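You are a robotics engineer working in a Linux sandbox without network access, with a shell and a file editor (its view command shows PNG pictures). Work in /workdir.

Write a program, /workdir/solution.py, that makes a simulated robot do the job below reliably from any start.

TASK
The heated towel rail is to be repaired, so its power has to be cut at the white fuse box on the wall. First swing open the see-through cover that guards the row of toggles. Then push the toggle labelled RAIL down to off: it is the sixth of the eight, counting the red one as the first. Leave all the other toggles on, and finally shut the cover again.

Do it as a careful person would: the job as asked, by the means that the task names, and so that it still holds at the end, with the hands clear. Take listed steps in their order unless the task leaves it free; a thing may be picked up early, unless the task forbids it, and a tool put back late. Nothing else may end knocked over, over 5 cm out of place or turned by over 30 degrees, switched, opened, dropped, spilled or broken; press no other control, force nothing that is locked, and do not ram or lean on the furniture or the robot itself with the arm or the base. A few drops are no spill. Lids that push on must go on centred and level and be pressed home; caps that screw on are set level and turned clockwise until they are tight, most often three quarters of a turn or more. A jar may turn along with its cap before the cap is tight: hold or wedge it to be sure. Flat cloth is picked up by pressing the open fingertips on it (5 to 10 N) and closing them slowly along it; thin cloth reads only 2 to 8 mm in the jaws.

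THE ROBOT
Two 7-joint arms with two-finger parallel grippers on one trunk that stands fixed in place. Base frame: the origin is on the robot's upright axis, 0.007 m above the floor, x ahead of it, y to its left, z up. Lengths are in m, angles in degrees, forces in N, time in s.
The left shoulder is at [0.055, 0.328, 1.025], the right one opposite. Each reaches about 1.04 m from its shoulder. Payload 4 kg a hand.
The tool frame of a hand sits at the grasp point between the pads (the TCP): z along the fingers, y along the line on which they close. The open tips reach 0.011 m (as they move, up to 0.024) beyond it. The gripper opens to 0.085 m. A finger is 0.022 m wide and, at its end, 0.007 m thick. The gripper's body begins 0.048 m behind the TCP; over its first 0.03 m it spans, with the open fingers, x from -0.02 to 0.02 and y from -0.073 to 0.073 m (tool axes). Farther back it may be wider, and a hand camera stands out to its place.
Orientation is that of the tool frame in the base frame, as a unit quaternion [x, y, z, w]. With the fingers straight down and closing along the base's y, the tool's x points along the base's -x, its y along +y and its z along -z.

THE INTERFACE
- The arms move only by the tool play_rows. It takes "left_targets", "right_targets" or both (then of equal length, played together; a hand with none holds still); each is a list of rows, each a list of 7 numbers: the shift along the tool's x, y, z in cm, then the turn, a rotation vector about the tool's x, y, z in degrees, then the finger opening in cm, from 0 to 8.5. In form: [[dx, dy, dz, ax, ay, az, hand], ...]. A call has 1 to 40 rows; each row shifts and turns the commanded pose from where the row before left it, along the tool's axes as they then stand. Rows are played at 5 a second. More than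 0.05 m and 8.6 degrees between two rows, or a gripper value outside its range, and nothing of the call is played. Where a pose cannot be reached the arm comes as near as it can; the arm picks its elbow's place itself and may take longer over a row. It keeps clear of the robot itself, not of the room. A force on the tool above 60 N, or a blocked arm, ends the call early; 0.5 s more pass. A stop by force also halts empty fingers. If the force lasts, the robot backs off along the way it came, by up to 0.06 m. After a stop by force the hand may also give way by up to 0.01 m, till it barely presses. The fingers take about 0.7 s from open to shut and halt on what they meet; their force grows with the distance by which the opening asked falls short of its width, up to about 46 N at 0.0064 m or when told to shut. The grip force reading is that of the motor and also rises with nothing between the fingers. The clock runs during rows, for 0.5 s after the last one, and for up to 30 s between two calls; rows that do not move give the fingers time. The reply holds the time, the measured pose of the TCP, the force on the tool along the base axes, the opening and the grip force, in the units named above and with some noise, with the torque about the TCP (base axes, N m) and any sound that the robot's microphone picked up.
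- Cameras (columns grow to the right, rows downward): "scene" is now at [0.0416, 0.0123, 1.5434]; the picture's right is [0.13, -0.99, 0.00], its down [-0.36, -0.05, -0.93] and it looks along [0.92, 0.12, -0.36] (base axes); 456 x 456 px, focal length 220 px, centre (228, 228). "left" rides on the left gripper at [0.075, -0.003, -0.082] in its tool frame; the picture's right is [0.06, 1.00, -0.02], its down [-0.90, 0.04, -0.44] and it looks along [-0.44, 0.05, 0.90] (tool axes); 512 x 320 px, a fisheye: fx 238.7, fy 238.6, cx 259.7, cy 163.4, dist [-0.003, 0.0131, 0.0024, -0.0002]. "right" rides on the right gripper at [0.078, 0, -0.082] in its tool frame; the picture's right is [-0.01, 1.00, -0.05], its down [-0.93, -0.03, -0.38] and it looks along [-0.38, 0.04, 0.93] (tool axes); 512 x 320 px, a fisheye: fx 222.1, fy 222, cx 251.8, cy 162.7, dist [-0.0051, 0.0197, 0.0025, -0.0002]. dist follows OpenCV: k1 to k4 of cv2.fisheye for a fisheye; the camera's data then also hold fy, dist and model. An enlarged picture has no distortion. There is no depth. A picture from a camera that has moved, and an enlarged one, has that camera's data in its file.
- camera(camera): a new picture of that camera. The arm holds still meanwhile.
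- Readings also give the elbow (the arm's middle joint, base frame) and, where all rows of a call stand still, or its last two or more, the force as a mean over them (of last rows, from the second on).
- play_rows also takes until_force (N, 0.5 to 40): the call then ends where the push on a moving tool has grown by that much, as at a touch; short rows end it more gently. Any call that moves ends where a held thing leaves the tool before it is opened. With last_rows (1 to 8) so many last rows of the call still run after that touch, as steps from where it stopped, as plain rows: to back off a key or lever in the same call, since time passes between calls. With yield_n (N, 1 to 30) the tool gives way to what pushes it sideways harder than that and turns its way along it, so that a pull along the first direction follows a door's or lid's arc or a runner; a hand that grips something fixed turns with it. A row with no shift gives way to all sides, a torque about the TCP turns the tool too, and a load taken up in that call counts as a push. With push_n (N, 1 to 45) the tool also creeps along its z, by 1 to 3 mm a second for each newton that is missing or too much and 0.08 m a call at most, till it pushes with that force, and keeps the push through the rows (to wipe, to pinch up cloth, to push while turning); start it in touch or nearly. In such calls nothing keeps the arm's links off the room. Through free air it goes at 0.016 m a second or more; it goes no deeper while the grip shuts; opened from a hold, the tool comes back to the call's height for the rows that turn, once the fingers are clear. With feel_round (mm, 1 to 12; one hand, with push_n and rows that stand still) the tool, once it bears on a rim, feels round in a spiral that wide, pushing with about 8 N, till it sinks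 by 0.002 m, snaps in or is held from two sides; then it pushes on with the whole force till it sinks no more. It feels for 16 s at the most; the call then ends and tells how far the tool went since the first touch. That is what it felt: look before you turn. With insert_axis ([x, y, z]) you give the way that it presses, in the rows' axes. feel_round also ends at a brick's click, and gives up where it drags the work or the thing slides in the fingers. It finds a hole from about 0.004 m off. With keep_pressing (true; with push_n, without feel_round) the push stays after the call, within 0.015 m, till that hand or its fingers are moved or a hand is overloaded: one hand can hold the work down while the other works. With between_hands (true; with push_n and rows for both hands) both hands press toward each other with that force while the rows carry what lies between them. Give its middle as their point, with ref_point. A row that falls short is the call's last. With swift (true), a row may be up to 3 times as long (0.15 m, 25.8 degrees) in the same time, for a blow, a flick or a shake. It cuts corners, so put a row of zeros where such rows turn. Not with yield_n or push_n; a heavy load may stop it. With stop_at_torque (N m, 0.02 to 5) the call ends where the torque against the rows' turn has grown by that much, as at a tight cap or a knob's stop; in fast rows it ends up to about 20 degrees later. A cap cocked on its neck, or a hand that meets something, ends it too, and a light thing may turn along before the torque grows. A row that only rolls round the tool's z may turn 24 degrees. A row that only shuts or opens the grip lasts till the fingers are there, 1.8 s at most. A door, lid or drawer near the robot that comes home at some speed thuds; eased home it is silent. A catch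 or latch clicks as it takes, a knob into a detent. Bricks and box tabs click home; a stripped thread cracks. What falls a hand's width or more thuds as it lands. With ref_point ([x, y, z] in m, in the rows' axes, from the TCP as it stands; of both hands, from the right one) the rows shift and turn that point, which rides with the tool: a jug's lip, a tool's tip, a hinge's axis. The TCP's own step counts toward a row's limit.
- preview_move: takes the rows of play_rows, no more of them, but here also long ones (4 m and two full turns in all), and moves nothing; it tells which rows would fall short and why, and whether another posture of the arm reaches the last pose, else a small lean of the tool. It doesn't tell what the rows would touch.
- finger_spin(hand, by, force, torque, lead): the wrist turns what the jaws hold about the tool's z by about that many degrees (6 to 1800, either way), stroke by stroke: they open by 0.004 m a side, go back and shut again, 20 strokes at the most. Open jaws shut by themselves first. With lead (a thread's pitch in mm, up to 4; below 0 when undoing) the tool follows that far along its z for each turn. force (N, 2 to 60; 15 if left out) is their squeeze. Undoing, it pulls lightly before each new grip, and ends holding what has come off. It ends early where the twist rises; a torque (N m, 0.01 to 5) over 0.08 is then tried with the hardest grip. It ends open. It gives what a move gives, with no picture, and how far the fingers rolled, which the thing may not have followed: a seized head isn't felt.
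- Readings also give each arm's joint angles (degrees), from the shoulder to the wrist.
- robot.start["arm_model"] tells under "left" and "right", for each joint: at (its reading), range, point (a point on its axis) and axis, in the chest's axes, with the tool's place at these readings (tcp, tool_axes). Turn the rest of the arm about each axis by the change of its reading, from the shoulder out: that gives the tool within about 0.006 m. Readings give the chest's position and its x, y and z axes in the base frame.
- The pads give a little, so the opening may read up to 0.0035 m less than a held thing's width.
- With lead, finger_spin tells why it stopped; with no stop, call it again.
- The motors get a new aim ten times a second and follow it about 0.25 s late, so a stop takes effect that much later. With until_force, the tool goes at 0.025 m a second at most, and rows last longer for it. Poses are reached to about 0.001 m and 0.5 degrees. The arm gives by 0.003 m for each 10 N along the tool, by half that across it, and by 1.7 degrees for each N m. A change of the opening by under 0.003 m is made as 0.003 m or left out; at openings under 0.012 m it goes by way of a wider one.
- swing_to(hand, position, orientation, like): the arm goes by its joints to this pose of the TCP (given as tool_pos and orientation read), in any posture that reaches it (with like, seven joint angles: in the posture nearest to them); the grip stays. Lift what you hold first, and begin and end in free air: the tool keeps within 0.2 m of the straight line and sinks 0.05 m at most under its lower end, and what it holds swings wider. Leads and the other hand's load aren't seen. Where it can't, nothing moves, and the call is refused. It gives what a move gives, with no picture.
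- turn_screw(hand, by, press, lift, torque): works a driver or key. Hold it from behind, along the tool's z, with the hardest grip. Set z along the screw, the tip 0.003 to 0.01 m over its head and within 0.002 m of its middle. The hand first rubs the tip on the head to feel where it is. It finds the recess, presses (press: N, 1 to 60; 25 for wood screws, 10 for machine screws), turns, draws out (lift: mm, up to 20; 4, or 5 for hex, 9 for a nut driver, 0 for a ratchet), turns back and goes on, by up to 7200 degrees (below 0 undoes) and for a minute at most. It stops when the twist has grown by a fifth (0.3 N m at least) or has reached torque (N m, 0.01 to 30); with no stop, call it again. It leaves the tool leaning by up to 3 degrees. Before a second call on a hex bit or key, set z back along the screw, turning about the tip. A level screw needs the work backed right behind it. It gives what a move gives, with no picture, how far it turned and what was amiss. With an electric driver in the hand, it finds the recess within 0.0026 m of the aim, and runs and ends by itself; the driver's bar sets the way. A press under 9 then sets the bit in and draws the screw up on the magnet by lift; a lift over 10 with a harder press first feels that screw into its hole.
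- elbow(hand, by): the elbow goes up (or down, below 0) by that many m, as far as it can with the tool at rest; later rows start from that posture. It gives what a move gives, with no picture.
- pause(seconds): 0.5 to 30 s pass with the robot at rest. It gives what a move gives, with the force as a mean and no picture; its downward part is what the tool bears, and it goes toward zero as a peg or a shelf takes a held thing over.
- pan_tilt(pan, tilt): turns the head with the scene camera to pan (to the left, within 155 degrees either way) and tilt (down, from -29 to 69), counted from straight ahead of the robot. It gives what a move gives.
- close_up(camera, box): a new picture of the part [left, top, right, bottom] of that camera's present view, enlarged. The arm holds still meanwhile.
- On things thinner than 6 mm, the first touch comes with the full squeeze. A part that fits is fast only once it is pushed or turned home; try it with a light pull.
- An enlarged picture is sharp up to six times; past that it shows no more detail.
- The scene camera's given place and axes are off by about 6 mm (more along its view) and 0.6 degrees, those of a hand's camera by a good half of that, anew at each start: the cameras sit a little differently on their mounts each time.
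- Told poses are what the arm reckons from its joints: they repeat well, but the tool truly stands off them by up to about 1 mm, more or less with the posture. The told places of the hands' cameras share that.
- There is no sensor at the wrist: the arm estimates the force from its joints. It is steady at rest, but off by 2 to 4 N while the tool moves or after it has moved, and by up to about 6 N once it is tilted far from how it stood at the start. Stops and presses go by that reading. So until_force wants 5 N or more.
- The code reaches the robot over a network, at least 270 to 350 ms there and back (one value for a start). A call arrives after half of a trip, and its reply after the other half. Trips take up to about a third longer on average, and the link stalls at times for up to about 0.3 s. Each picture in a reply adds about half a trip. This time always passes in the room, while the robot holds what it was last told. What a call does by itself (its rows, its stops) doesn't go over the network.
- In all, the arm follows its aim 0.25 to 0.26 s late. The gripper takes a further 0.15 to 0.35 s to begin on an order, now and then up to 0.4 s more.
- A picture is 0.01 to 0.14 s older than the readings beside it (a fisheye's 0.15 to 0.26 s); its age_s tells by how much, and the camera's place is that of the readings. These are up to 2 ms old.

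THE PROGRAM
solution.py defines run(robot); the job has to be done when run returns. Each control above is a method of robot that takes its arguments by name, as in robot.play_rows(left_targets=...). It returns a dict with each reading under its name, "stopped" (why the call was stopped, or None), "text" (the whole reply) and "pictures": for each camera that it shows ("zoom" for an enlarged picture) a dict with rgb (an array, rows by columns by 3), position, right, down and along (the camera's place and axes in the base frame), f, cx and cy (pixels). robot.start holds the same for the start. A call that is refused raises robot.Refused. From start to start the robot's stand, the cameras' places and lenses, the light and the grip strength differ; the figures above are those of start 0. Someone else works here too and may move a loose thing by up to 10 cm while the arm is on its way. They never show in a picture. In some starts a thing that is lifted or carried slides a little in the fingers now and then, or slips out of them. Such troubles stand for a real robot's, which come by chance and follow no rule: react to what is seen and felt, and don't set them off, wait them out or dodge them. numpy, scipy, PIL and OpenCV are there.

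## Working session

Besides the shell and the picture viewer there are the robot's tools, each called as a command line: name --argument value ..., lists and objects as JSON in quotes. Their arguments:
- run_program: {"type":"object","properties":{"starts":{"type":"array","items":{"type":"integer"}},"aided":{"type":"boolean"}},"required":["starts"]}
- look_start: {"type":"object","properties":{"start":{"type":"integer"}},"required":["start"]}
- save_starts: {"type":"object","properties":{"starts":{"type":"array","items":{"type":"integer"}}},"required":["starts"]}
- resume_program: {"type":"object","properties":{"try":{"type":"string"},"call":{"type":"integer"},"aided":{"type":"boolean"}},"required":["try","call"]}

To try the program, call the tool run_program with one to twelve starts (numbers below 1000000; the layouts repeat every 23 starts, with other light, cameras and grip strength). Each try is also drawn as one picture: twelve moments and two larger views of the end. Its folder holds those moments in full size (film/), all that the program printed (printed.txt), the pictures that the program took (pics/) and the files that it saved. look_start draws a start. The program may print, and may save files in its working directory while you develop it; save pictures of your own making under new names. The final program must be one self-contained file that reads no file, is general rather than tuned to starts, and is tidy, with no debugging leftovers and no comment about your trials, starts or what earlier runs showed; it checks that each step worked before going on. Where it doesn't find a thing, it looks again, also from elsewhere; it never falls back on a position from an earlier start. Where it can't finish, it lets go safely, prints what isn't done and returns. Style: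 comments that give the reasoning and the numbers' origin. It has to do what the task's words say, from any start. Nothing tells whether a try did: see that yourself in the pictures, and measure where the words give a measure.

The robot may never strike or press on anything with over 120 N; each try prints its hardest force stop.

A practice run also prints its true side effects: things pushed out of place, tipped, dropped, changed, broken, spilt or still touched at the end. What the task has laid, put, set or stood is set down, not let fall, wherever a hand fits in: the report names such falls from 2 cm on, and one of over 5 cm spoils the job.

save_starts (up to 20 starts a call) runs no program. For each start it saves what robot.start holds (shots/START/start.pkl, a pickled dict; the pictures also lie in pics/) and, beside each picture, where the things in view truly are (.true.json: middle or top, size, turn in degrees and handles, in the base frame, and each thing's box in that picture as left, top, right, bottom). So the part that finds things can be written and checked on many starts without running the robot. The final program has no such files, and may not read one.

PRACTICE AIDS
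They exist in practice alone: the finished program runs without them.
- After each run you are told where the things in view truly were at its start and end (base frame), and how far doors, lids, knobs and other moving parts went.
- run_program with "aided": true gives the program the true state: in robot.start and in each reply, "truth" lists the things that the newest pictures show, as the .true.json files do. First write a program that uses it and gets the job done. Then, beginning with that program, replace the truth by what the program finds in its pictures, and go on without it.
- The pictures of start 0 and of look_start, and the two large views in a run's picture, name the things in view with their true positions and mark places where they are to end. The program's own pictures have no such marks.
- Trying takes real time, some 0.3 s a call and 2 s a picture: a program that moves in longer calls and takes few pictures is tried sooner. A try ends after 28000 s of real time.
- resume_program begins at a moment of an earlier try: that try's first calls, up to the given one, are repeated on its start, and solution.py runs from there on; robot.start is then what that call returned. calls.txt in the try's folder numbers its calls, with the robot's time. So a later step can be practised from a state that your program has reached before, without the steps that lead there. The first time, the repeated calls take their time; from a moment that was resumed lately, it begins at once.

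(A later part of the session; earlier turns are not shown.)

```bash
cd /workdir && cmp main.py solution.py && cp main.py main_v7.py && wc solution.py && cat solution.py | head -420
```

```text
 1085  7251 57869 solution.py
"""Cut the towel rail's power: open the fuse box's cover, push toggle six down, shut the cover.

The box is found by its row of eight dark slots, the first with a red toggle and the second with
a blue one. Only its proportions are taken as known. Its place, heading and size, and the way the
cameras sit on their mounts, are fitted to the slots' edges in pictures from the head and hands.

The cover's handle is an upright fin. It is pinched by its top and bottom, so that it can pivot
between the pads: no arm here could turn with the cover all the way. The box hangs at the edge of
the arms' reach, so each stroke goes to the arm that reaches it, with a hand-over where needed.
"""
import contextlib
import copy

import cv2
import numpy as np
from scipy import ndimage
from scipy.optimize import least_squares
from scipy.spatial.transform import Rotation

# The box's proportions, triangulated from pictures, in mm at scale 1. Axes: u to the right along
# the wall, n out of it, z up; the origin lies on the hinge, level with the handle's middle.
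SLOT_U = 43.3 + 48.0 * np.arange(8)
RAIL = 5                                    # the sixth toggle, the red one being the first
FACE_N = -20.5                              # the breakers' faces, in which the slots lie
SLOT_HALF, SLOT_TOP, SLOT_BOTTOM = 11.0, -2.8, -32.8
TOGGLE_TIP_N, TOGGLE_HALF_WIDTH, TOGGLE_HALF_HEIGHT = -10.0, 9.0, 5.0
ON_Z, OFF_Z = -10.8, -24.8                  # a toggle's middle at the two ends of its slide
FIN = ((401, 2, -20), (411, 26, 20), 3.0)   # opposite corners and edge radius; turns with the cover
TRAY = ((2, -26, -82), (418, 2, 82), 3.0)   # the see-through cover itself
FIN_MIDDLE = np.mean(FIN[:2], axis=0)
FURNITURE_U, FURNITURE_N = 920.0, 230.0     # the boiler to the box's right: its near side and its front
SMALLEST_SCALE = 0.9                        # sizes vary by 8 percent; the smallest box is the nearest

# The task's figures for how far the told camera poses are off (mm along the picture's right, down
# and along, then degrees about them): by the mount, and anew in each posture of an arm.
MOUNT_SIGMA = {"scene": np.array([6, 6, 10, 0.6, 0.6, 0.6]),
               "left": np.array([3.5, 3.5, 5, 0.35, 0.35, 0.35]),
               "right": np.array([3.5, 3.5, 5, 0.35, 0.35, 0.35])}
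POSTURE_SIGMA = np.array([0.4, 0.4, 0.4, 0.05, 0.05, 0.05])

# The hand, in m and tool axes. It works level, closing up and down, its camera to the left (+x).
HANDS = ("left", "right")
# The pads press hardest at their tips, so that is where a pinched thing pivots: held deeper, the fin
# would roll out sideways. Off centre, the fingers' sides clear the cover's edge.
PINCH = np.array([-0.005, 0.0, 0.019])
# The spot of the fin (box axes) that is put there. As it pivots the fin creeps a few mm across the pads:
# in opening that brings the cover's edge up to the fingers, in shutting the fin out to their side.
OPENING_SPOT, SHUTTING_SPOT = (404.0, 17.0, 0.0), (406.0, 15.0, 0.0)
FIN_JAWS, WIDE_JAWS = 0.068, 0.085
# This wide and at this height (box axes) the jaws pass 11 mm over a toggle that is on, and 5 under one that is off.
TOGGLE_JAWS, TOGGLE_JAWS_Z = 0.04, ON_Z - 4.0
PAD_CORNER = np.array([-0.011, 0.0, 0.0215])    # at that opening, the tips' corner that is nearest the wall
LEAST_SLACK = 0.007                         # of the arm's full stretch: the elbow stays bent by 16 degrees
HAND_CLEARANCE = 0.12                       # in a swing: the open gripper's half width, and 45 mm to spare
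ELBOW_CLEARANCE = 0.1                       # the arm's half thickness, and 45 mm to spare
NECK_CLEARANCE = 0.15                       # off the robot's upright axis
MAX_STRAIN = 20.0                           # a joint at its end costs 30: no mere look is worth that

# From the arm model: at zero an arm stands upright, its joints turning about z and y by turns.
JOINT_SENSE = {"left": (-1, 1, 1, 1, 1, 1, 1), "right": (1, 1, -1, 1, -1, 1, -1)}
TOOL_AT_ZERO = Rotation.from_euler("z", 180, degrees=True)

# Angles in degrees. A heading is the fingers' direction, from square to the wall toward the hinge.
MAX_HEADING = 50.0      # beyond it the gripper's body nears whatever hangs beside the box
MAX_LEAN = 108.0        # heading + cover angle; at about 115 the fingers' sides meet the cover's edge
WIDE_OPEN = 95.0        # past a right angle, yet well short of the hinge's stop
OPEN_ENOUGH = 75.0      # from here on a hand and its camera pass the cover on their way to the toggle
NEARLY_SHUT = 2.5       # the last 18 mm, round the catch, go slowly
SHUT_WITHIN = 0.8       # 6 mm at the handle: more than the errors of sight and feel, less than the catch

# Of the cover's outline, clutter such as the breakers' rims accounts for up to a half.
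FAIR_MATCH, SURE_MATCH = 0.5, 0.58

UP = np.array([0.0, 0.0, 1.0])


class Trouble(Exception):
    """A step could not be done."""


# ---------------------------------------------------------------------------------- geometry

def unit(v):
    return v / np.maximum(np.linalg.norm(v, axis=-1, keepdims=True), 1e-12)


def level(yaw):
    """Level unit vector(s) at that bearing."""
    a = np.radians(yaw)
    return np.stack([np.cos(a), np.sin(a), np.zeros_like(a)], axis=-1)


def bearing(v):
    return float(np.degrees(np.arctan2(v[1], v[0])))


def wall_axes(yaw):
    """Rows u, n, z for a wall (or several) that is faced squarely at that bearing."""
    right = level(yaw - 90.0)
    return np.stack([right, -level(yaw), np.broadcast_to(UP, right.shape)], axis=-2)


def tool_orientation(yaw, pitch=0.0, roll=0.0):
    """Fingers at that bearing and elevation; unrolled, the camera is on their left."""
    z = level(yaw) * np.cos(np.radians(pitch)) + UP * np.sin(np.radians(pitch))
    x = level(yaw + 90.0)
    return (Rotation.from_matrix(np.column_stack([x, np.cross(z, x), z]))
            * Rotation.from_euler("z", roll, degrees=True))


class Box:
    """Where the fuse box hangs and how large it is."""

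    def __init__(self, hinge, yaw, scale):
        self.hinge, self.yaw, self.scale = np.asarray(hinge, float), float(yaw), float(scale)
        self.out = -level(self.yaw)
        self.mm = self.scale / 1000.0

    def point(self, local, angle=0.0):
        """Base-frame place of model points; of the cover's, when it is open by that angle."""
        return self.hinge + self.mm * np.asarray(local, float) @ wall_axes(self.yaw - angle)

    def local(self, point, angle=0.0):
        return (point - self.hinge) @ wall_axes(self.yaw - angle).T / self.mm


# ------------------------------------------------------------------------------------ seeing

class View:
    """A picture with its camera."""

    def __init__(self, camera, picture):
        self.camera = camera
        self.position = np.array(picture["position"], float)
        self.axes = np.column_stack([picture["right"], picture["down"], picture["along"]])
        self.f, self.dist = picture["f"], picture.get("dist")
        self.centre = np.array([picture["cx"], picture["cy"]]) - 0.5    # as an array index
        self.size = np.array(picture["rgb"].shape[1::-1])
        rgb = picture["rgb"].astype(np.float32)
        # In logarithms a contrast is the same in any light and under any colour cast.
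        self.shade = cv2.GaussianBlur(np.log(rgb + 10), (0, 0), 0.8).mean(axis=2)
        # Colours are blurred first: the nearly black pixels of lettering have any hue at all.
        self.colour = np.log(cv2.GaussianBlur(rgb, (0, 0), 1.5) + 10)
        # Edges are placed in plain grey: the logarithm would draw them toward their dark side.
        self.grey = cv2.GaussianBlur(rgb.mean(axis=2), (0, 0), 0.7)

    def moved(self, by):
        """The same picture, its camera shifted (mm) and turned (degrees) in its own axes."""
        view = copy.copy(self)
        view.position = self.position + self.axes @ by[:3] / 1000.0
        view.axes = self.axes @ cv2.Rodrigues(np.radians(by[3:]))[0]
        return view

    def project(self, points):
        p = (points - self.position) @ self.axes
        xy = p[..., :2] / np.maximum(p[..., 2:], 1e-3)
        if self.dist is not None:
            theta = np.arctan(np.linalg.norm(xy, axis=-1, keepdims=True))
            xy = unit(xy) * theta * np.polyval([*self.dist[::-1], 1.0], theta ** 2)
        return self.centre + self.f * xy

    def ray(self, pixel):
        return unit(self.axes @ np.append((pixel - self.centre) / self.f, 1.0))

    def shows(self, pixels):
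        return ((pixels >= 3) & (pixels <= self.size - 4)).all(axis=-1)


def sample(image, pixels, order=1):
    return ndimage.map_coordinates(image, [pixels[..., 1], pixels[..., 0]], order=order, mode="nearest")


def row_score(view, hinges, yaws, scale):
    """For each guess at the box, 0 to 1: are the eight slots darker than the faces round them?"""
    # Two spots in a slot (one alone may be a letter), then the face below, above and on both sides of it.
    spots = [(0, -12), (0, -24), (0, -41), (0, 5), (-16.5, -29), (16.5, -29)]
    probes = np.array([(u + du, FACE_N, z) for u in SLOT_U for du, z in spots]) * scale / 1000.0
    pixels = view.project(hinges[:, None] + probes @ wall_axes(yaws)).reshape(len(hinges), 8, -1, 2)
    shade = sample(view.shade, pixels)
    contrast = np.maximum(shade[..., 2:].min(axis=-1) - shade[..., :2].max(axis=-1), 0.0)
    # Behind the cover a slot is about half as bright as its face: a contrast of 0.7.
    return (np.tanh(contrast / 0.4) * view.shows(pixels).all(axis=-1)).mean(axis=1)


def red_spots(view):
    """The middles of the ten spots that are reddest against their surroundings."""
    red = view.colour[..., 0] - view.colour[..., 1]
    red -= cv2.blur(red, (61, 61))
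    # 0.08 is half of what the red toggle shows through the cover at its most slanting.
    peaks = np.argwhere((red == ndimage.maximum_filter(red, 15)) & (red > 0.08))
    for peak in sorted(map(tuple, peaks), key=lambda p: -red[p])[:10]:
        labels = ndimage.label(red > red[peak] / 2)[0]
        yield np.array(ndimage.center_of_mass(red, labels, labels[peak]))[::-1]


def find_row(view, scale):
    """Search a whole picture for the toggles: from each red spot, try all headings and distances."""
    # These steps move the row's far end by less than a quarter of a slot.
    slants, distances = (g.ravel() for g in np.meshgrid(np.arange(-74.0, 75.0, 2.0),
                                                        np.geomspace(0.2, 1.7, 180)))
    toggles = np.array([(u, (FACE_N + TOGGLE_TIP_N) / 2, ON_Z) for u in SLOT_U])
    found, best = None, 0.5
    for spot in red_spots(view):
        ray = view.ray(spot)
        yaws = bearing(ray) + slants
        hinges = view.position + distances[:, None] * ray - toggles[0] * scale / 1000.0 @ wall_axes(yaws)
        scores = row_score(view, hinges, yaws, scale)
        box = Box(hinges[scores.argmax()], yaws[scores.argmax()], scale)
        # Red then blue, by more than black toggles differ (0.1), rules out a count that is off by a slot.
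        warmth = sample(view.colour[..., 0] - view.colour[..., 2], view.project(box.point(toggles)))
        if scores.max() > best and (warmth.argmax(), warmth.argmin()) == (0, 1) and np.ptp(warmth) > 0.18:
            found, best = box, scores.max()
    return found


def snap_to_row(view, box):
    """Slide a nearly right box along the wall onto the slots, by less than half their pitch."""
    steps = np.arange(-20.0, 21.0, 2.0)
    hinges = box.point([(u, 0.0, z) for u in steps for z in steps])
    scores = row_score(view, hinges, np.full(len(hinges), box.yaw), box.scale)
    return Box(hinges[scores >= 0.9 * scores.max()].mean(axis=0), box.yaw, box.scale)


class SlotEdges:
    """Points on the slots' rims, each with the dark-to-light step that one picture shows near it."""

    def __init__(self, view, box, within):
        rim = [(du, SLOT_BOTTOM, 0, -1) for du in (-7, 0, 7)]
        rim += [(side * SLOT_HALF, z, side, 0) for side in (-1, 1) for z in (-30, -27, -24)]
        if box.local(view.position)[2] > ON_Z:      # from below, the toggles hide the top rims
            rim += [(du, SLOT_TOP, 0, 1) for du in (-7, 0, 7)]
        points = np.array([(u + du, FACE_N, z) for u in SLOT_U for du, z, _, _ in rim])
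        outward = np.array([(du, 0, dz) for _, _, du, dz in rim] * len(SLOT_U))
        pixels = view.project(box.point(points))
        along = unit(view.project(box.point(points + outward[:, ::-1])) - pixels)
        across = view.project(box.point(points + outward)) - pixels
        across -= along * (across * along).sum(axis=1, keepdims=True)
        normals = unit(across)
        reach = np.maximum(within * np.linalg.norm(across, axis=1), 1.5)
        line = pixels[:, None] + normals[:, None] * np.outer(reach, np.linspace(-1, 1, 61))[..., None]
        light, dark = (sum(sample(view.grey, line + (side * normals + k * along)[:, None], order=3)
                           for k in (-1, 0, 1)) / 3 for side in (0.7, -0.7))
        step = light - dark
        peak = step.argmax(axis=1)
        good = view.shows(pixels) & (step.max(axis=1) > 5.0) & (peak > 0) & (peak < 60)   # 5: over the grain
        self.tried = len(points)
        self.points, self.normals = points[good], normals[good]
        self.pixels = line[np.arange(len(peak)), peak][good]

    def misses(self, view, box):
        """How far the model's rims lie from the steps, in pixels."""
        return ((view.project(box.point(self.points)) - self.pixels) * self.normals).sum(axis=1)

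    def residuals(self, view, box, sigma=0.5):
        """The misses under a Cauchy loss: glare, the fin and the fingers make false steps."""
        r = self.misses(view, box) / sigma
        return np.sign(r) * np.sqrt(np.log1p(r * r))


def trace_slots(view, box):
    """The slots' edges in one picture, closing in from a rough box; None if they aren't there."""
    freedom = np.array([50.0, 50.0, 50.0, 3.0, 3.0, 3.0])      # as rough as find_row may be
    x = np.zeros(6)
    for within, sigma in ((8.0, 1.5), (4.0, 0.7), (2.5, 0.5)):
        edges = SlotEdges(view.moved(x * freedom), box, within)
        x = least_squares(lambda y: np.append(edges.residuals(view.moved(y * freedom), box, sigma), y),
                          x, max_nfev=40).x
    fits = np.abs(edges.misses(view.moved(x * freedom), box)) < 0.8
    edges.points, edges.normals, edges.pixels = edges.points[fits], edges.normals[fits], edges.pixels[fits]
    return edges if fits.sum() >= 0.45 * edges.tried else None


def adjust(box, traced):
    """Fit the box and the cameras' mounts to all (view, edges). Also gives the worst view's miss."""
    cameras = list(MOUNT_SIGMA)
    # The box is left nearly free. One picture can't tell its size, so it keeps the one given.
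    sigma = np.concatenate([[0.5, 0.5, 0.5, 30.0, 0.3 if len(traced) > 1 else 1e-6],
                            *MOUNT_SIGMA.values(), np.tile(POSTURE_SIGMA, len(traced))])

    def unpack(x):
        y = x * sigma
        offsets = y[5:].reshape(-1, 6)
        fitted = Box(box.hinge + y[:3], box.yaw + y[3], box.scale + y[4])
        mounts = dict(zip(cameras, offsets))
        misses = [edges.misses(view.moved(mounts[view.camera] + posture), fitted)
                  for (view, edges), posture in zip(traced, offsets[len(cameras):])]
        return fitted, mounts, misses

    x = least_squares(lambda y: np.concatenate([*(m / 0.5 for m in unpack(y)[2]), y]),
                      np.zeros(len(sigma)), method="lm").x
    fitted, mounts, misses = unpack(x)
    return fitted, mounts, max(np.sqrt(np.mean(m ** 2)) for m in misses)


def outline(block, eye, spacing):
    """Points on a rounded block's outline as seen from the eye, with the outline's direction."""
    low, high, radius = np.array(block[0]) + block[2], np.array(block[1]) - block[2], block[2]
    points, directions = [], []
    for axis, a, b in ((0, 1, 2), (1, 0, 2), (2, 0, 1)):
        count = max(int((high[axis] - low[axis]) / spacing), 1)
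        for at_a, sees_a in ((low[a], eye[a] < low[a]), (high[a], eye[a] > high[a])):
            for at_b, sees_b in ((low[b], eye[b] < low[b]), (high[b], eye[b] > high[b])):
                if sees_a != sees_b:        # an edge between a seen and a hidden face
                    edge = np.empty((count, 3))
                    edge[:, axis] = np.linspace(low[axis], high[axis], 2 * count + 1)[1::2]
                    edge[:, a], edge[:, b] = at_a, at_b
                    bulge = unit(np.cross(np.eye(3)[axis], edge[0] - eye))
                    points.append(edge + radius * bulge * np.sign(bulge @ (edge[0] - (low + high) / 2)))
                    directions.append(np.tile(np.eye(3)[axis], (count, 1)))
    if not points:
        return np.empty((0, 3)), np.empty((0, 3))
    return np.concatenate(points), np.concatenate(directions)


def cover_scores(view, box, angles):
    """For each angle, 0 to 1: how much of the fin's and the tray's outline lies on like edges."""
    smooth = cv2.GaussianBlur(view.grey, (0, 0), 1.0)
    gx, gy = (cv2.Sobel(smooth, cv2.CV_32F, *d) / (8 * (cv2.blur(smooth, (15, 15)) + 10))
              for d in ((1, 0), (0, 1)))
    # White on off-white: an edge counts from a slope of one percent a pixel on.
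    edges = cv2.Canny((gx * 1e4).astype(np.int16), (gy * 1e4).astype(np.int16), 60, 120, L2gradient=True)
    distance, nearest = ndimage.distance_transform_edt(edges == 0, return_indices=True)
    normal = np.arctan2(gy, gx)[tuple(nearest)]
    # Away from the slots the fit is good to about 3 mm: so far the outline may slide, at a small cost.
    slides = np.array([(right, down) for right in range(-3, 4) for down in range(-3, 4)])
    discount = 1.0 - 0.012 * (slides ** 2).sum(axis=1)
    scores = []
    for angle in angles:
        eye = box.local(view.position, angle)
        pixels_per_mm = view.f / np.linalg.norm(eye - FIN_MIDDLE)
        score = 0.0
        for block, spacing, weight in ((FIN, 2.0, 0.6), (TRAY, 5.0, 0.4)):
            points, directions = outline(block, eye, spacing)
            pixels = view.project(box.point(points, angle))
            along = view.project(box.point(points + directions, angle)) - pixels
            seen = view.shows(pixels)
            pixels, along = pixels[seen] + pixels_per_mm * slides[:, None], along[seen]
            alike = np.sin(sample(normal, pixels, order=0) - np.arctan2(along[:, 1], along[:, 0])) ** 16
            near = np.exp(-0.5 * (sample(distance, pixels) / max(1.2, 0.8 * pixels_per_mm)) ** 2)
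            # A few points at the picture's rim mustn't pass for a whole outline.
            score = score + weight * (alike * near).sum(axis=1) / max(seen.sum(), 35)
        scores.append((score * discount).max())
    return np.array(scores)


def toggle_reading(view, box, index):
    """Above 0 if the toggle looks on, below 0 if off; near 0 if this view can't tell.

    Black on black shows only from aslant, where the toggle's tip juts out over the light face.
    """
    eye = box.local(view.position)
    side = np.sign(SLOT_U[index] - eye[0])
    shades = []
    for z in (ON_Z, OFF_Z):
        tip = np.array([SLOT_U[index] + side * TOGGLE_HALF_WIDTH, TOGGLE_TIP_N, z])
        behind = eye + (tip - eye) * (FACE_N - eye[1]) / (tip[1] - eye[1])
        behind[0] = (behind[0] + SLOT_U[index] + side * SLOT_HALF) / 2
        strip = behind + np.outer([-2, -1, 0, 1, 2], UP)
        shades.append(sample(view.shade, view.project(box.point(strip))).mean())
    return shades[1] - shades[0]


class Sight:
    """Takes the pictures and keeps what they tell of the box and of the cameras."""

    def __init__(self, robot):
        self.robot = robot
        self.box = None
        self.traced = []
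        self.mounts = {camera: np.zeros(6) for camera in MOUNT_SIGMA}

    def count(self, camera):
        return sum(view.camera == camera for view, _ in self.traced)

    def turn_head(self, pan, tilt):
        self.robot.pan_tilt(pan=float(np.clip(pan, -155, 155)), tilt=float(np.clip(tilt, -29, 69)))

    def whole(self, camera):
        return View(camera, self.robot.camera(camera=camera)["pictures"][camera])

    def enlarged(self, whole, middle, half):
        half = min(half, whole.size.min() / 2)
        middle = np.clip(middle, half, whole.size - half)
        frame = [int(v) for v in (*(middle - half), *(middle + half))]
        return View(whole.camera, self.robot.close_up(camera=whole.camera, box=frame)["pictures"]["zoom"])

    def look_at(self, camera, points, margin=1.1):
        """An enlarged picture of these points; the head turns to them if they aren't all in its view."""
        whole = self.whole(camera)
        if camera == "scene" and not whole.shows(whole.project(points)).all():
            way = unit(points.mean(axis=0) - whole.position)
            self.turn_head(bearing(way), -np.degrees(np.arcsin(way[2])))
            whole = self.whole(camera)
        pixels = whole.moved(self.mounts[camera]).project(points)
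        half = max(margin * np.ptp(pixels, axis=0).max() / 2, whole.size.max() / 12)    # sharp to six times
        return self.enlarged(whole, (pixels.min(axis=0) + pixels.max(axis=0)) / 2, half)

    def look_at_row(self, camera, margin=1.1):
        return self.look_at(camera, self.box.point([(u, FACE_N, z) for u in (0, 420) for z in (-60, 30)]),
                            margin)

    def search(self, turns):
        """Look for the box with the head turned these ways, in tiles from the middle out; True if found."""
        pan, tilt = self.robot.start["head pan, tilt"]
        for turn in turns:
            if turn:
                self.turn_head(pan + turn, tilt)
            whole = self.whole("scene")
            # Within the arms' reach the row spans under a fifth of the picture, the tiles' overlap.
            half = whole.size.min() / 5
            tiles = [(i, j) for i in (0, 0.75, -0.75, 1.5, -1.5) for j in (0, -1.2, 1.2)]
            for tile in sorted(tiles, key=np.linalg.norm):
                view = self.enlarged(whole, whole.size / 2 + half * np.array(tile), half)
                self.box = find_row(view, SMALLEST_SCALE)
                if self.box is not None and self.measure("scene"):
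                    return True
        return False

    def measure(self, camera):
        """Add a picture of the row to the fit; False if it doesn't show the row or doesn't agree."""
```

run_program --starts '[4002,4003,4004,4005,4006,4007,4008,4009,4010,4011,4012,4013]'

```text
start 4002: the program ran to its end; ended at 198 s after 105 calls; force stops 0; side effects: none; picture: runs/051_start4002/film.png
truly, at the start (base frame, m): fuse box cover middle [0.865, 0.08, 1.375], turned to 14.5 degrees (shut 0.0, open 110.0); key safe door middle [0.636, -0.271, 1.278], turned to 0.0 degrees (shut 0.0, open 110.0); key safe right wheel middle [0.59, -0.319, 1.402], turned to 0.0 degrees (shut 0.0, open 324.0); key safe middle wheel middle [0.633, -0.267, 1.402], turned to 0.0 degrees (shut 0.0, open 324.0); key safe left wheel middle [0.676, -0.215, 1.402], turned to 0.0 degrees (shut 0.0, open 324.0)
truly, at the end (base frame, m): fuse box cover middle [0.902, 0.042, 1.375], turned to -0.0 degrees (shut 0.0, open 110.0); towel rail breaker middle [0.87, -0.016, 1.351], slid to -0.0 (shut 0.0, open 0.013); key safe door middle [0.636, -0.271, 1.278], turned to 0.0 degrees (shut 0.0, open 110.0); key safe right wheel middle [0.59, -0.319, 1.402], turned to 0.0 degrees (shut 0.0, open 324.0); key safe middle wheel middle [0.633, -0.267, 1.402], turned to 0.0 degrees (shut 0.0, open 324.0); key safe left wheel middle [0.676, -0.215, 1.402], turned to 0.0 degrees (shut 0.0, open 324.0)
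truly, parts that move: fuse box cover turns from 0 (shut) to 110 (open) degrees: 14.5 at the start, 0 to 94.6 on the way, -0 at the end; key safe door turns from 0 (shut) to 110 (open) degrees: 0 at the start, 0 to 0 on the way, 0 at the end; key safe right wheel turns from 0 (shut) to 324 (open) degrees: 0 at the start, 0 to 0 on the way, 0 at the end; key safe middle wheel turns from 0 (shut) to 324 (open) degrees: 0 at the start, 0 to 0 on the way, 0 at the end; key safe left wheel turns from 0 (shut) to 324 (open) degrees: 0 at the start, 0 to 0 on the way, 0 at the end; towel rail breaker slides from 0 (shut) to 13 (open) mm: 13.5 at the start, -0 to 13.5 on the way, -0 at the end; laundry breaker slides from 0 (shut) to 13 (open) mm: 13.5 at the start, 13.5 to 13.5 on the way, 13.5 at the end; bench sockets breaker slides from 0 (shut) to 13 (open) mm: 13.5 at the start, 13.5 to 13.5 on the way, 13.5 at the end
Done: RAIL is off and the cover is shut.

start 4003: the program ran to its end; ended at 208 s after 112 calls; force stops 0; side effects: none; picture: runs/051_start4003/film.png
truly, at the start (base frame, m): fuse box cover middle [0.915, -0.041, 1.368], turned to 0.0 degrees (shut 0.0, open 110.0); key safe door middle [0.617, -0.318, 1.272], turned to 0.0 degrees (shut 0.0, open 110.0); key safe right wheel middle [0.568, -0.361, 1.395], turned to 0.0 degrees (shut 0.0, open 324.0); key safe middle wheel middle [0.616, -0.314, 1.395], turned to 0.0 degrees (shut 0.0, open 324.0); key safe left wheel middle [0.664, -0.268, 1.395], turned to 0.0 degrees (shut 0.0, open 324.0)
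truly, at the end (base frame, m): fuse box cover middle [0.915, -0.041, 1.368], turned to -0.0 degrees (shut 0.0, open 110.0); towel rail breaker middle [0.878, -0.094, 1.345], slid to -0.0 (shut 0.0, open 0.013); key safe door middle [0.617, -0.318, 1.272], turned to 0.0 degrees (shut 0.0, open 110.0); key safe right wheel middle [0.568, -0.361, 1.395], turned to 0.0 degrees (shut 0.0, open 324.0); key safe middle wheel middle [0.616, -0.314, 1.395], turned to 0.0 degrees (shut 0.0, open 324.0); key safe left wheel middle [0.664, -0.268, 1.395], turned to 0.0 degrees (shut 0.0, open 324.0)
truly, parts that move: fuse box cover turns from 0 (shut) to 110 (open) degrees: 0 at the start, 0 to 95.3 on the way, -0 at the end; key safe door turns from 0 (shut) to 110 (open) degrees: 0 at the start, 0 to 0 on the way, 0 at the end; key safe right wheel turns from 0 (shut) to 324 (open) degrees: 0 at the start, 0 to 0 on the way, 0 at the end; key safe middle wheel turns from 0 (shut) to 324 (open) degrees: 0 at the start, 0 to 0 on the way, 0 at the end; key safe left wheel turns from 0 (shut) to 324 (open) degrees: 0 at the start, 0 to 0 on the way, 0 at the end; towel rail breaker slides from 0 (shut) to 13 (open) mm: 13.4 at the start, -0 to 13.4 on the way, -0 at the end; laundry breaker slides from 0 (shut) to 13 (open) mm: 13.4 at the start, 13.4 to 13.4 on the way, 13.4 at the end; store sockets breaker slides from 0 (shut) to 13 (open) mm: 13.4 at the start, 13.4 to 13.4 on the way, 13.4 at the end
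Done: RAIL is off and the cover is shut.

start 4004: the program ran to its end; ended at 329 s after 181 calls; force stops 0; side effects: none; picture: runs/051_start4004/film.png
truly, at the start (base frame, m): fuse box cover middle [0.867, -0.124, 1.542], turned to 14.4 degrees (shut 0.0, open 110.0); shoe dryer timer middle [0.529, -0.298, 0.84], turned to 0.0 degrees (shut 0.0, open 180.0); wind-up torch switch middle [0.605, -0.379, 0.881], slid to 0.0 (shut 0.0, open 0.015); key safe door middle [0.564, -0.479, 1.434], turned to 0.0 degrees (shut 0.0, open 110.0); wind-up torch middle [0.639, -0.415, 0.852], turned -137.0 degrees; torch crank middle [0.672, -0.45, 0.892], turned to 0.0 degrees (shut 0.0, open 360.0)
truly, at the end (base frame, m): fuse box cover middle [0.902, -0.17, 1.542], turned to -0.0 degrees (shut 0.0, open 110.0); towel rail breaker middle [0.859, -0.23, 1.515], slid to -0.0 (shut 0.0, open 0.015); shoe dryer timer middle [0.529, -0.298, 0.84], turned to 0.0 degrees (shut 0.0, open 180.0); wind-up torch switch middle [0.605, -0.379, 0.881], slid to 0.0 (shut 0.0, open 0.015); key safe door middle [0.564, -0.479, 1.434], turned to 0.0 degrees (shut 0.0, open 110.0); wind-up torch middle [0.639, -0.415, 0.852], turned -137.0 degrees; torch crank middle [0.672, -0.45, 0.892], turned to 0.0 degrees (shut 0.0, open 360.0)
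truly, parts that move: fuse box cover turns from 0 (shut) to 110 (open) degrees: 14.4 at the start, 0 to 93.8 on the way, -0 at the end; shoe dryer timer turns from 0 (shut) to 180 (open) degrees: 0 at the start, 0 to 0 on the way, 0 at the end; wind-up torch switch slides from 0 (shut) to 15 (open) mm: 0 at the start, 0 to 0 on the way, 0 at the end; key safe door turns from 0 (shut) to 110 (open) degrees: 0 at the start, 0 to 0 on the way, 0 at the end; torch crank turns from 0 (shut) to 360 (open) degrees: 0 at the start, 0 to 0 on the way, 0 at the end; towel rail breaker slides from 0 (shut) to 15 (open) mm: 15 at the start, -0 to 15 on the way, -0 at the end; laundry breaker slides from 0 (shut) to 15 (open) mm: 15 at the start, 15 to 15 on the way, 15 at the end; bench sockets breaker slides from 0 (shut) to 15 (open) mm: 15 at the start, 15 to 15 on the way, 15 at the end
Done: RAIL is off and the cover is shut.

start 4005: the program ran to its end; ended at 245 s after 130 calls; force stops 0; side effects: none; picture: runs/051_start4005/film.png
truly, at the start (base frame, m): fuse box cover middle [0.883, -0.155, 1.322], turned to 0.0 degrees (shut 0.0, open 110.0); key safe door middle [0.571, -0.398, 1.229], turned to 0.0 degrees (shut 0.0, open 110.0); key safe middle wheel middle [0.569, -0.394, 1.348], turned to 0.0 degrees (shut 0.0, open 324.0); key safe left wheel middle [0.62, -0.353, 1.348], turned to 0.0 degrees (shut 0.0, open 324.0)
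truly, at the end (base frame, m): fuse box cover middle [0.883, -0.155, 1.322], turned to 0.0 degrees (shut 0.0, open 110.0); towel rail breaker middle [0.842, -0.203, 1.299], slid to -0.0 (shut 0.0, open 0.013); key safe door middle [0.571, -0.398, 1.229], turned to 0.0 degrees (shut 0.0, open 110.0); key safe middle wheel middle [0.569, -0.394, 1.348], turned to 0.0 degrees (shut 0.0, open 324.0); key safe left wheel middle [0.62, -0.353, 1.348], turned to 0.0 degrees (shut 0.0, open 324.0); boiler breaker middle [0.773, -0.259, 1.312], slid to 0.013 (shut 0.0, open 0.013)
truly, parts that move: fuse box cover turns from 0 (shut) to 110 (open) degrees: 0 at the start, 0 to 93.8 on the way, 0 at the end; key safe door turns from 0 (shut) to 110 (open) degrees: 0 at the start, 0 to 0 on the way, 0 at the end; key safe middle wheel turns from 0 (shut) to 324 (open) degrees: 0 at the start, 0 to 0 on the way, 0 at the end; key safe left wheel turns from 0 (shut) to 324 (open) degrees: 0 at the start, 0 to 0 on the way, 0 at the end; towel rail breaker slides from 0 (shut) to 13 (open) mm: 13 at the start, -0 to 13 on the way, -0 at the end; boiler breaker slides from 0 (shut) to 13 (open) mm: 13 at the start, 13 to 13 on the way, 13 at the end; laundry breaker slides from 0 (shut) to 13 (open) mm: 13 at the start, 13 to 13 on the way, 13 at the end; bench sockets breaker slides from 0 (shut) to 13 (open) mm: 13 at the start, 13 to 13 on the way, 13 at the end
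Done: RAIL is off and the cover is shut.

start 4006: the program ran to its end; ended at 308 s after 174 calls; force stops 0; side effects: none; picture: runs/051_start4006/film.png
truly, at the start (base frame, m): fuse box cover middle [0.832, -0.032, 1.499], turned to 15.0 degrees (shut 0.0, open 110.0); key safe door middle [0.514, -0.36, 1.394], turned to 0.0 degrees (shut 0.0, open 110.0); wind-up torch switch middle [0.561, -0.266, 0.853], slid to 0.0 (shut 0.0, open 0.015); torch crank middle [0.621, -0.34, 0.864], turned to 0.0 degrees (shut 0.0, open 360.0); shoe dryer timer middle [0.491, -0.182, 0.813], turned to 0.0 degrees (shut 0.0, open 180.0); wind-up torch middle [0.591, -0.303, 0.825], turned -140.0 degrees; key safe middle wheel middle [0.513, -0.356, 1.529], turned to 0.0 degrees (shut 0.0, open 324.0); key safe left wheel middle [0.569, -0.309, 1.529], turned to 0.0 degrees (shut 0.0, open 324.0)
truly, at the end (base frame, m): fuse box cover middle [0.864, -0.082, 1.499], turned to -0.0 degrees (shut 0.0, open 110.0); towel rail breaker middle [0.818, -0.137, 1.473], slid to -0.0 (shut 0.0, open 0.015); key safe door middle [0.514, -0.36, 1.394], turned to 0.0 degrees (shut 0.0, open 110.0); shoe dryer timer middle [0.491, -0.182, 0.813], turned to 0.0 degrees (shut 0.0, open 180.0); wind-up torch switch middle [0.561, -0.266, 0.853], slid to 0.0 (shut 0.0, open 0.015); wind-up torch middle [0.591, -0.303, 0.825], turned -140.0 degrees; torch crank middle [0.621, -0.34, 0.864], turned to 0.0 degrees (shut 0.0, open 360.0)
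truly, parts that move: fuse box cover turns from 0 (shut) to 110 (open) degrees: 15 at the start, 0 to 92.4 on the way, -0 at the end; key safe door turns from 0 (shut) to 110 (open) degrees: 0 at the start, 0 to 0 on the way, 0 at the end; wind-up torch switch slides from 0 (shut) to 15 (open) mm: 0 at the start, 0 to 0 on the way, 0 at the end; torch crank turns from 0 (shut) to 360 (open) degrees: 0 at the start, 0 to 0 on the way, 0 at the end; shoe dryer timer turns from 0 (shut) to 180 (open) degrees: 0 at the start, 0 to 0 on the way, 0 at the end; key safe middle wheel turns from 0 (shut) to 324 (open) degrees: 0 at the start, 0 to 0 on the way, 0 at the end; key safe left wheel turns from 0 (shut) to 324 (open) degrees: 0 at the start, 0 to 0 on the way, 0 at the end; towel rail breaker slides from 0 (shut) to 15 (open) mm: 14.7 at the start, -0 to 14.7 on the way, -0 at the end
Done: RAIL is off and the cover is shut.

start 4007: the program ran to its end; ended at 206 s after 114 calls; force stops 0; side effects: none; picture: runs/051_start4007/film.png
truly, at the start (base frame, m): fuse box cover middle [0.825, -0.012, 1.334], turned to 11.8 degrees (shut 0.0, open 110.0); key safe door middle [0.562, -0.317, 1.24], turned to 0.0 degrees (shut 0.0, open 110.0); key safe right wheel middle [0.513, -0.358, 1.36], turned to 0.0 degrees (shut 0.0, open 324.0); key safe middle wheel middle [0.56, -0.313, 1.36], turned to 0.0 degrees (shut 0.0, open 324.0); key safe left wheel middle [0.607, -0.268, 1.36], turned to 0.0 degrees (shut 0.0, open 324.0)
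truly, at the end (base frame, m): fuse box cover middle [0.851, -0.045, 1.334], turned to 0.0 degrees (shut 0.0, open 110.0); towel rail breaker middle [0.814, -0.097, 1.311], slid to -0.0 (shut 0.0, open 0.013); key safe door middle [0.562, -0.317, 1.24], turned to 0.0 degrees (shut 0.0, open 110.0); key safe right wheel middle [0.513, -0.358, 1.36], turned to 0.0 degrees (shut 0.0, open 324.0); key safe middle wheel middle [0.56, -0.313, 1.36], turned to 0.0 degrees (shut 0.0, open 324.0); key safe left wheel middle [0.607, -0.268, 1.36], turned to 0.0 degrees (shut 0.0, open 324.0)
truly, parts that move: fuse box cover turns from 0 (shut) to 110 (open) degrees: 11.8 at the start, -0 to 95.9 on the way, 0 at the end; key safe door turns from 0 (shut) to 110 (open) degrees: 0 at the start, 0 to 0 on the way, 0 at the end; key safe right wheel turns from 0 (shut) to 324 (open) degrees: 0 at the start, 0 to 0 on the way, 0 at the end; key safe middle wheel turns from 0 (shut) to 324 (open) degrees: 0 at the start, 0 to 0 on the way, 0 at the end; key safe left wheel turns from 0 (shut) to 324 (open) degrees: 0 at the start, 0 to 0 on the way, 0 at the end; towel rail breaker slides from 0 (shut) to 13 (open) mm: 13 at the start, -0 to 13 on the way, -0 at the end; bench sockets breaker slides from 0 (shut) to 13 (open) mm: 13 at the start, 13 to 13 on the way, 13 at the end; laundry breaker slides from 0 (shut) to 13 (open) mm: 13 at the start, 13 to 13 on the way, 13 at the end
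Done: RAIL is off and the cover is shut.

start 4008: the program ran to its end; ended at 220 s after 115 calls; force stops 0; side effects: none; picture: runs/051_start4008/film.png
truly, at the start (base frame, m): fuse box cover middle [0.846, 0.073, 1.392], turned to 0.0 degrees (shut 0.0, open 110.0); key safe door middle [0.584, -0.246, 1.295], turned to 0.0 degrees (shut 0.0, open 110.0); key safe right wheel middle [0.54, -0.295, 1.419], turned to 0.0 degrees (shut 0.0, open 324.0); key safe middle wheel middle [0.582, -0.242, 1.419], turned to 0.0 degrees (shut 0.0, open 324.0); key safe left wheel middle [0.624, -0.189, 1.419], turned to 0.0 degrees (shut 0.0, open 324.0)
truly, at the end (base frame, m): fuse box cover middle [0.846, 0.073, 1.392], turned to 0.0 degrees (shut 0.0, open 110.0); towel rail breaker middle [0.815, 0.014, 1.368], slid to -0.0 (shut 0.0, open 0.014); key safe door middle [0.584, -0.246, 1.295], turned to 0.0 degrees (shut 0.0, open 110.0); key safe right wheel middle [0.54, -0.295, 1.419], turned to 0.0 degrees (shut 0.0, open 324.0); key safe middle wheel middle [0.582, -0.242, 1.419], turned to 0.0 degrees (shut 0.0, open 324.0); key safe left wheel middle [0.624, -0.189, 1.419], turned to 0.0 degrees (shut 0.0, open 324.0)
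truly, parts that move: fuse box cover turns from 0 (shut) to 110 (open) degrees: 0 at the start, 0 to 94.4 on the way, 0 at the end; key safe door turns from 0 (shut) to 110 (open) degrees: 0 at the start, 0 to 0 on the way, 0 at the end; key safe right wheel turns from 0 (shut) to 324 (open) degrees: 0 at the start, 0 to 0 on the way, 0 at the end; key safe middle wheel turns from 0 (shut) to 324 (open) degrees: 0 at the start, 0 to 0 on the way, 0 at the end; key safe left wheel turns from 0 (shut) to 324 (open) degrees: 0 at the start, 0 to 0 on the way, 0 at the end; towel rail breaker slides from 0 (shut) to 14 (open) mm: 13.5 at the start, -0 to 13.5 on the way, -0 at the end; laundry breaker slides from 0 (shut) to 14 (open) mm: 13.5 at the start, 13.5 to 13.5 on the way, 13.5 at the end; bench sockets breaker slides from 0 (shut) to 14 (open) mm: 13.5 at the start, 13.5 to 13.5 on the way, 13.5 at the end
Done: RAIL is off and the cover is shut.

start 4009: the program ran to its end; ended at 325 s after 175 calls; force stops 0; side effects: none; picture: runs/051_start4009/film.png
truly, at the start (base frame, m): fuse box cover middle [0.894, -0.092, 1.464], turned to 14.5 degrees (shut 0.0, open 110.0); key safe door middle [0.605, -0.434, 1.36], turned to 0.0 degrees (shut 0.0, open 110.0); shoe dryer timer middle [0.571, -0.261, 0.791], turned to 0.0 degrees (shut 0.0, open 180.0); wind-up torch switch middle [0.644, -0.338, 0.831], slid to 0.0 (shut 0.0, open 0.014); key safe right wheel middle [0.551, -0.479, 1.492], turned to 0.0 degrees (shut 0.0, open 324.0); key safe middle wheel middle [0.603, -0.429, 1.492], turned to 0.0 degrees (shut 0.0, open 324.0); wind-up torch middle [0.677, -0.372, 0.803], turned -137.0 degrees; torch crank middle [0.709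, -0.406, 0.841], turned to 0.0 degrees (shut 0.0, open 360.0)
truly, at the end (base frame, m): fuse box cover middle [0.928, -0.138, 1.464], turned to -0.0 degrees (shut 0.0, open 110.0); towel rail breaker middle [0.887, -0.194, 1.438], slid to -0.0 (shut 0.0, open 0.014); key safe door middle [0.605, -0.434, 1.36], turned to 0.0 degrees (shut 0.0, open 110.0); shoe dryer timer middle [0.571, -0.261, 0.791], turned to 0.0 degrees (shut 0.0, open 180.0); wind-up torch switch middle [0.644, -0.338, 0.831], slid to 0.0 (shut 0.0, open 0.014); wind-up torch middle [0.677, -0.372, 0.803], turned -137.0 degrees; torch crank middle [0.709, -0.406, 0.841], turned to 0.0 degrees (shut 0.0, open 360.0)
truly, parts that move: fuse box cover turns from 0 (shut) to 110 (open) degrees: 14.5 at the start, 0 to 95.2 on the way, -0 at the end; key safe door turns from 0 (shut) to 110 (open) degrees: 0 at the start, 0 to 0 on the way, 0 at the end; shoe dryer timer turns from 0 (shut) to 180 (open) degrees: 0 at the start, 0 to 0 on the way, 0 at the end; wind-up torch switch slides from 0 (shut) to 14 (open) mm: 0 at the start, 0 to 0 on the way, 0 at the end; key safe right wheel turns from 0 (shut) to 324 (open) degrees: 0 at the start, 0 to 0 on the way, 0 at the end; key safe middle wheel turns from 0 (shut) to 324 (open) degrees: 0 at the start, 0 to 0 on the way, 0 at the end; torch crank turns from 0 (shut) to 360 (open) degrees: 0 at the start, 0 to 0 on the way, 0 at the end; towel rail breaker slides from 0 (shut) to 14 (open) mm: 14.4 at the start, -0 to 14.4 on the way, -0 at the end
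Done: RAIL is off and the cover is shut.

start 4010: the program ran to its end; ended at 311 s after 178 calls; force stops 0; side effects: none; picture: runs/051_start4010/film.png
truly, at the start (base frame, m): fuse box cover middle [0.908, -0.102, 1.472], turned to 0.0 degrees (shut 0.0, open 110.0); key safe door middle [0.566, -0.375, 1.369], turned to 0.0 degrees (shut 0.0, open 110.0); wind-up torch switch middle [0.612, -0.283, 0.839], slid to 0.0 (shut 0.0, open 0.014); shoe dryer timer middle [0.544, -0.201, 0.799], turned to 0.0 degrees (shut 0.0, open 180.0); key safe right wheel middle [0.51, -0.417, 1.501], turned to 0.0 degrees (shut 0.0, open 324.0); torch crank middle [0.671, -0.355, 0.85], turned to -0.0 degrees (shut 0.0, open 360.0); wind-up torch middle [0.642, -0.319, 0.812], turned -140.0 degrees; key safe middle wheel middle [0.565, -0.371, 1.501], turned to 0.0 degrees (shut 0.0, open 324.0); key safe left wheel middle [0.62, -0.325, 1.501], turned to 0.0 degrees (shut 0.0, open 324.0)
truly, at the end (base frame, m): fuse box cover middle [0.908, -0.102, 1.472], turned to -0.0 degrees (shut 0.0, open 110.0); towel rail breaker middle [0.864, -0.156, 1.446], slid to -0.0 (shut 0.0, open 0.014); key safe door middle [0.566, -0.375, 1.369], turned to 0.0 degrees (shut 0.0, open 110.0); shoe dryer timer middle [0.544, -0.201, 0.799], turned to 0.0 degrees (shut 0.0, open 180.0); wind-up torch switch middle [0.612, -0.283, 0.839], slid to 0.0 (shut 0.0, open 0.014); wind-up torch middle [0.642, -0.319, 0.812], turned -140.0 degrees; torch crank middle [0.671, -0.355, 0.85], turned to -0.0 degrees (shut 0.0, open 360.0)
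truly, parts that move: fuse box cover turns from 0 (shut) to 110 (open) degrees: 0 at the start, 0 to 91.3 on the way, -0 at the end; key safe door turns from 0 (shut) to 110 (open) degrees: 0 at the start, 0 to 0 on the way, 0 at the end; wind-up torch switch slides from 0 (shut) to 14 (open) mm: 0 at the start, 0 to 0 on the way, 0 at the end; shoe dryer timer turns from 0 (shut) to 180 (open) degrees: 0 at the start, 0 to 0 on the way, 0 at the end; key safe right wheel turns from 0 (shut) to 324 (open) degrees: 0 at the start, 0 to 0 on the way, 0 at the end; torch crank turns from 0 (shut) to 360 (open) degrees: -0 at the start, -0 to -0 on the way, -0 at the end; key safe middle wheel turns from 0 (shut) to 324 (open) degrees: 0 at the start, 0 to 0 on the way, 0 at the end; key safe left wheel turns from 0 (shut) to 324 (open) degrees: 0 at the start, 0 to 0 on the way, 0 at the end
Done: RAIL is off and the cover is shut.

start 4011: the program ran to its end; ended at 348 s after 189 calls; force stops 0; side effects: none; picture: runs/051_start4011/film.png
truly, at the start (base frame, m): fuse box cover middle [0.908, -0.198, 1.505], turned to 0.0 degrees (shut 0.0, open 110.0); shoe dryer timer middle [0.552, -0.35, 0.814], turned to 0.0 degrees (shut 0.0, open 180.0); wind-up torch switch middle [0.632, -0.424, 0.855], slid to 0.0 (shut 0.0, open 0.015); key safe door middle [0.599, -0.524, 1.398], turned to 0.0 degrees (shut 0.0, open 110.0); wind-up torch middle [0.668, -0.456, 0.827], turned -133.0 degrees; torch crank middle [0.703, -0.488, 0.866], turned to 0.0 degrees (shut 0.0, open 360.0)
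truly, at the end (base frame, m): fuse box cover middle [0.908, -0.198, 1.505], turned to -0.0 degrees (shut 0.0, open 110.0); towel rail breaker middle [0.87, -0.259, 1.478], slid to -0.0 (shut 0.0, open 0.015); shoe dryer timer middle [0.552, -0.35, 0.814], turned to 0.0 degrees (shut 0.0, open 180.0); wind-up torch switch middle [0.632, -0.424, 0.855], slid to 0.0 (shut 0.0, open 0.015); key safe door middle [0.599, -0.524, 1.398], turned to 0.0 degrees (shut 0.0, open 110.0); wind-up torch middle [0.668, -0.456, 0.827], turned -133.0 degrees; torch crank middle [0.703, -0.488, 0.866], turned to 0.0 degrees (shut 0.0, open 360.0)
truly, parts that move: fuse box cover turns from 0 (shut) to 110 (open) degrees: 0 at the start, 0 to 95.6 on the way, -0 at the end; shoe dryer timer turns from 0 (shut) to 180 (open) degrees: 0 at the start, 0 to 0 on the way, 0 at the end; wind-up torch switch slides from 0 (shut) to 15 (open) mm: 0 at the start, 0 to 0 on the way, 0 at the end; key safe door turns from 0 (shut) to 110 (open) degrees: 0 at the start, 0 to 0 on the way, 0 at the end; torch crank turns from 0 (shut) to 360 (open) degrees: 0 at the start, 0 to 0 on the way, 0 at the end; towel rail breaker slides from 0 (shut) to 15 (open) mm: 14.7 at the start, -0 to 14.7 on the way, -0 at the end; laundry breaker slides from 0 (shut) to 15 (open) mm: 14.7 at the start, 14.7 to 14.7 on the way, 14.7 at the end; bench sockets breaker slides from 0 (shut) to 15 (open) mm: 14.7 at the start, 14.7 to 14.7 on the way, 14.7 at the end
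Done: RAIL is off and the cover is shut.

start 4012: the program ran to its end; ended at 229 s after 112 calls; force stops 0; side effects: none; picture: runs/051_start4012/film.png
truly, at the start (base frame, m): fuse box cover middle [0.921, -0.048, 1.392], turned to 0.0 degrees (shut 0.0, open 110.0); key safe door middle [0.612, -0.322, 1.294], turned to 0.0 degrees (shut 0.0, open 110.0); key safe right wheel middle [0.56, -0.363, 1.419], turned to 0.0 degrees (shut 0.0, open 324.0); key safe middle wheel middle [0.61, -0.318, 1.419], turned to 0.0 degrees (shut 0.0, open 324.0); key safe left wheel middle [0.66, -0.272, 1.419], turned to 0.0 degrees (shut 0.0, open 324.0)
truly, at the end (base frame, m): fuse box cover middle [0.921, -0.048, 1.392], turned to -0.0 degrees (shut 0.0, open 110.0); towel rail breaker middle [0.881, -0.101, 1.368], slid to -0.0 (shut 0.0, open 0.014); key safe door middle [0.612, -0.322, 1.294], turned to 0.0 degrees (shut 0.0, open 110.0); key safe right wheel middle [0.56, -0.363, 1.419], turned to 0.0 degrees (shut 0.0, open 324.0); key safe middle wheel middle [0.61, -0.318, 1.419], turned to 0.0 degrees (shut 0.0, open 324.0); key safe left wheel middle [0.66, -0.272, 1.419], turned to 0.0 degrees (shut 0.0, open 324.0)
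truly, parts that move: fuse box cover turns from 0 (shut) to 110 (open) degrees: 0 at the start, 0 to 94.9 on the way, -0 at the end; key safe door turns from 0 (shut) to 110 (open) degrees: 0 at the start, 0 to 0 on the way, 0 at the end; key safe right wheel turns from 0 (shut) to 324 (open) degrees: 0 at the start, 0 to 0 on the way, 0 at the end; key safe middle wheel turns from 0 (shut) to 324 (open) degrees: 0 at the start, 0 to 0 on the way, 0 at the end; key safe left wheel turns from 0 (shut) to 324 (open) degrees: 0 at the start, 0 to 0 on the way, 0 at the end; towel rail breaker slides from 0 (shut) to 14 (open) mm: 13.6 at the start, -0 to 13.6 on the way, -0 at the end; store sockets breaker slides from 0 (shut) to 14 (open) mm: 13.6 at the start, 13.6 to 13.6 on the way, 13.6 at the end; boiler breaker slides from 0 (shut) to 14 (open) mm: 13.6 at the start, 13.6 to 13.6 on the way, 13.6 at the end
Done: RAIL is off and the cover is shut.

start 4013: the program ran to its end; ended at 353 s after 194 calls; force stops 0; side effects: none; picture: runs/051_start4013/film.png
truly, at the start (base frame, m): fuse box cover middle [0.936, -0.205, 1.522], turned to 0.0 degrees (shut 0.0, open 110.0); shoe dryer timer middle [0.59, -0.383, 0.829], turned to 0.0 degrees (shut 0.0, open 180.0); wind-up torch switch middle [0.676, -0.451, 0.87], slid to 0.0 (shut 0.0, open 0.015)
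truly, at the end (base frame, m): fuse box cover middle [0.936, -0.205, 1.522], turned to -0.0 degrees (shut 0.0, open 110.0); towel rail breaker middle [0.903, -0.269, 1.495], slid to -0.0 (shut 0.0, open 0.015); shoe dryer timer middle [0.59, -0.383, 0.829], turned to 0.0 degrees (shut 0.0, open 180.0); wind-up torch switch middle [0.676, -0.451, 0.87], slid to 0.0 (shut 0.0, open 0.015)
truly, parts that move: fuse box cover turns from 0 (shut) to 110 (open) degrees: 0 at the start, 0 to 95.3 on the way, -0 at the end; shoe dryer timer turns from 0 (shut) to 180 (open) degrees: 0 at the start, 0 to 0 on the way, 0 at the end; wind-up torch switch slides from 0 (shut) to 15 (open) mm: 0 at the start, 0 to 0 on the way, 0 at the end; towel rail breaker slides from 0 (shut) to 15 (open) mm: 14.8 at the start, -0 to 14.8 on the way, -0 at the end; bench sockets breaker slides from 0 (shut) to 15 (open) mm: 14.8 at the start, 14.8 to 14.8 on the way, 14.8 at the end; laundry breaker slides from 0 (shut) to 15 (open) mm: 14.8 at the start, 14.8 to 14.8 on the way, 14.8 at the end; store sockets breaker slides from 0 (shut) to 15 (open) mm: 14.8 at the start, 14.8 to 14.8 on the way, 14.8 at the end; boiler breaker slides from 0 (shut) to 15 (open) mm: 14.8 at the start, 14.8 to 14.8 on the way, 14.8 at the end
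Done: RAIL is off and the cover is shut.
```

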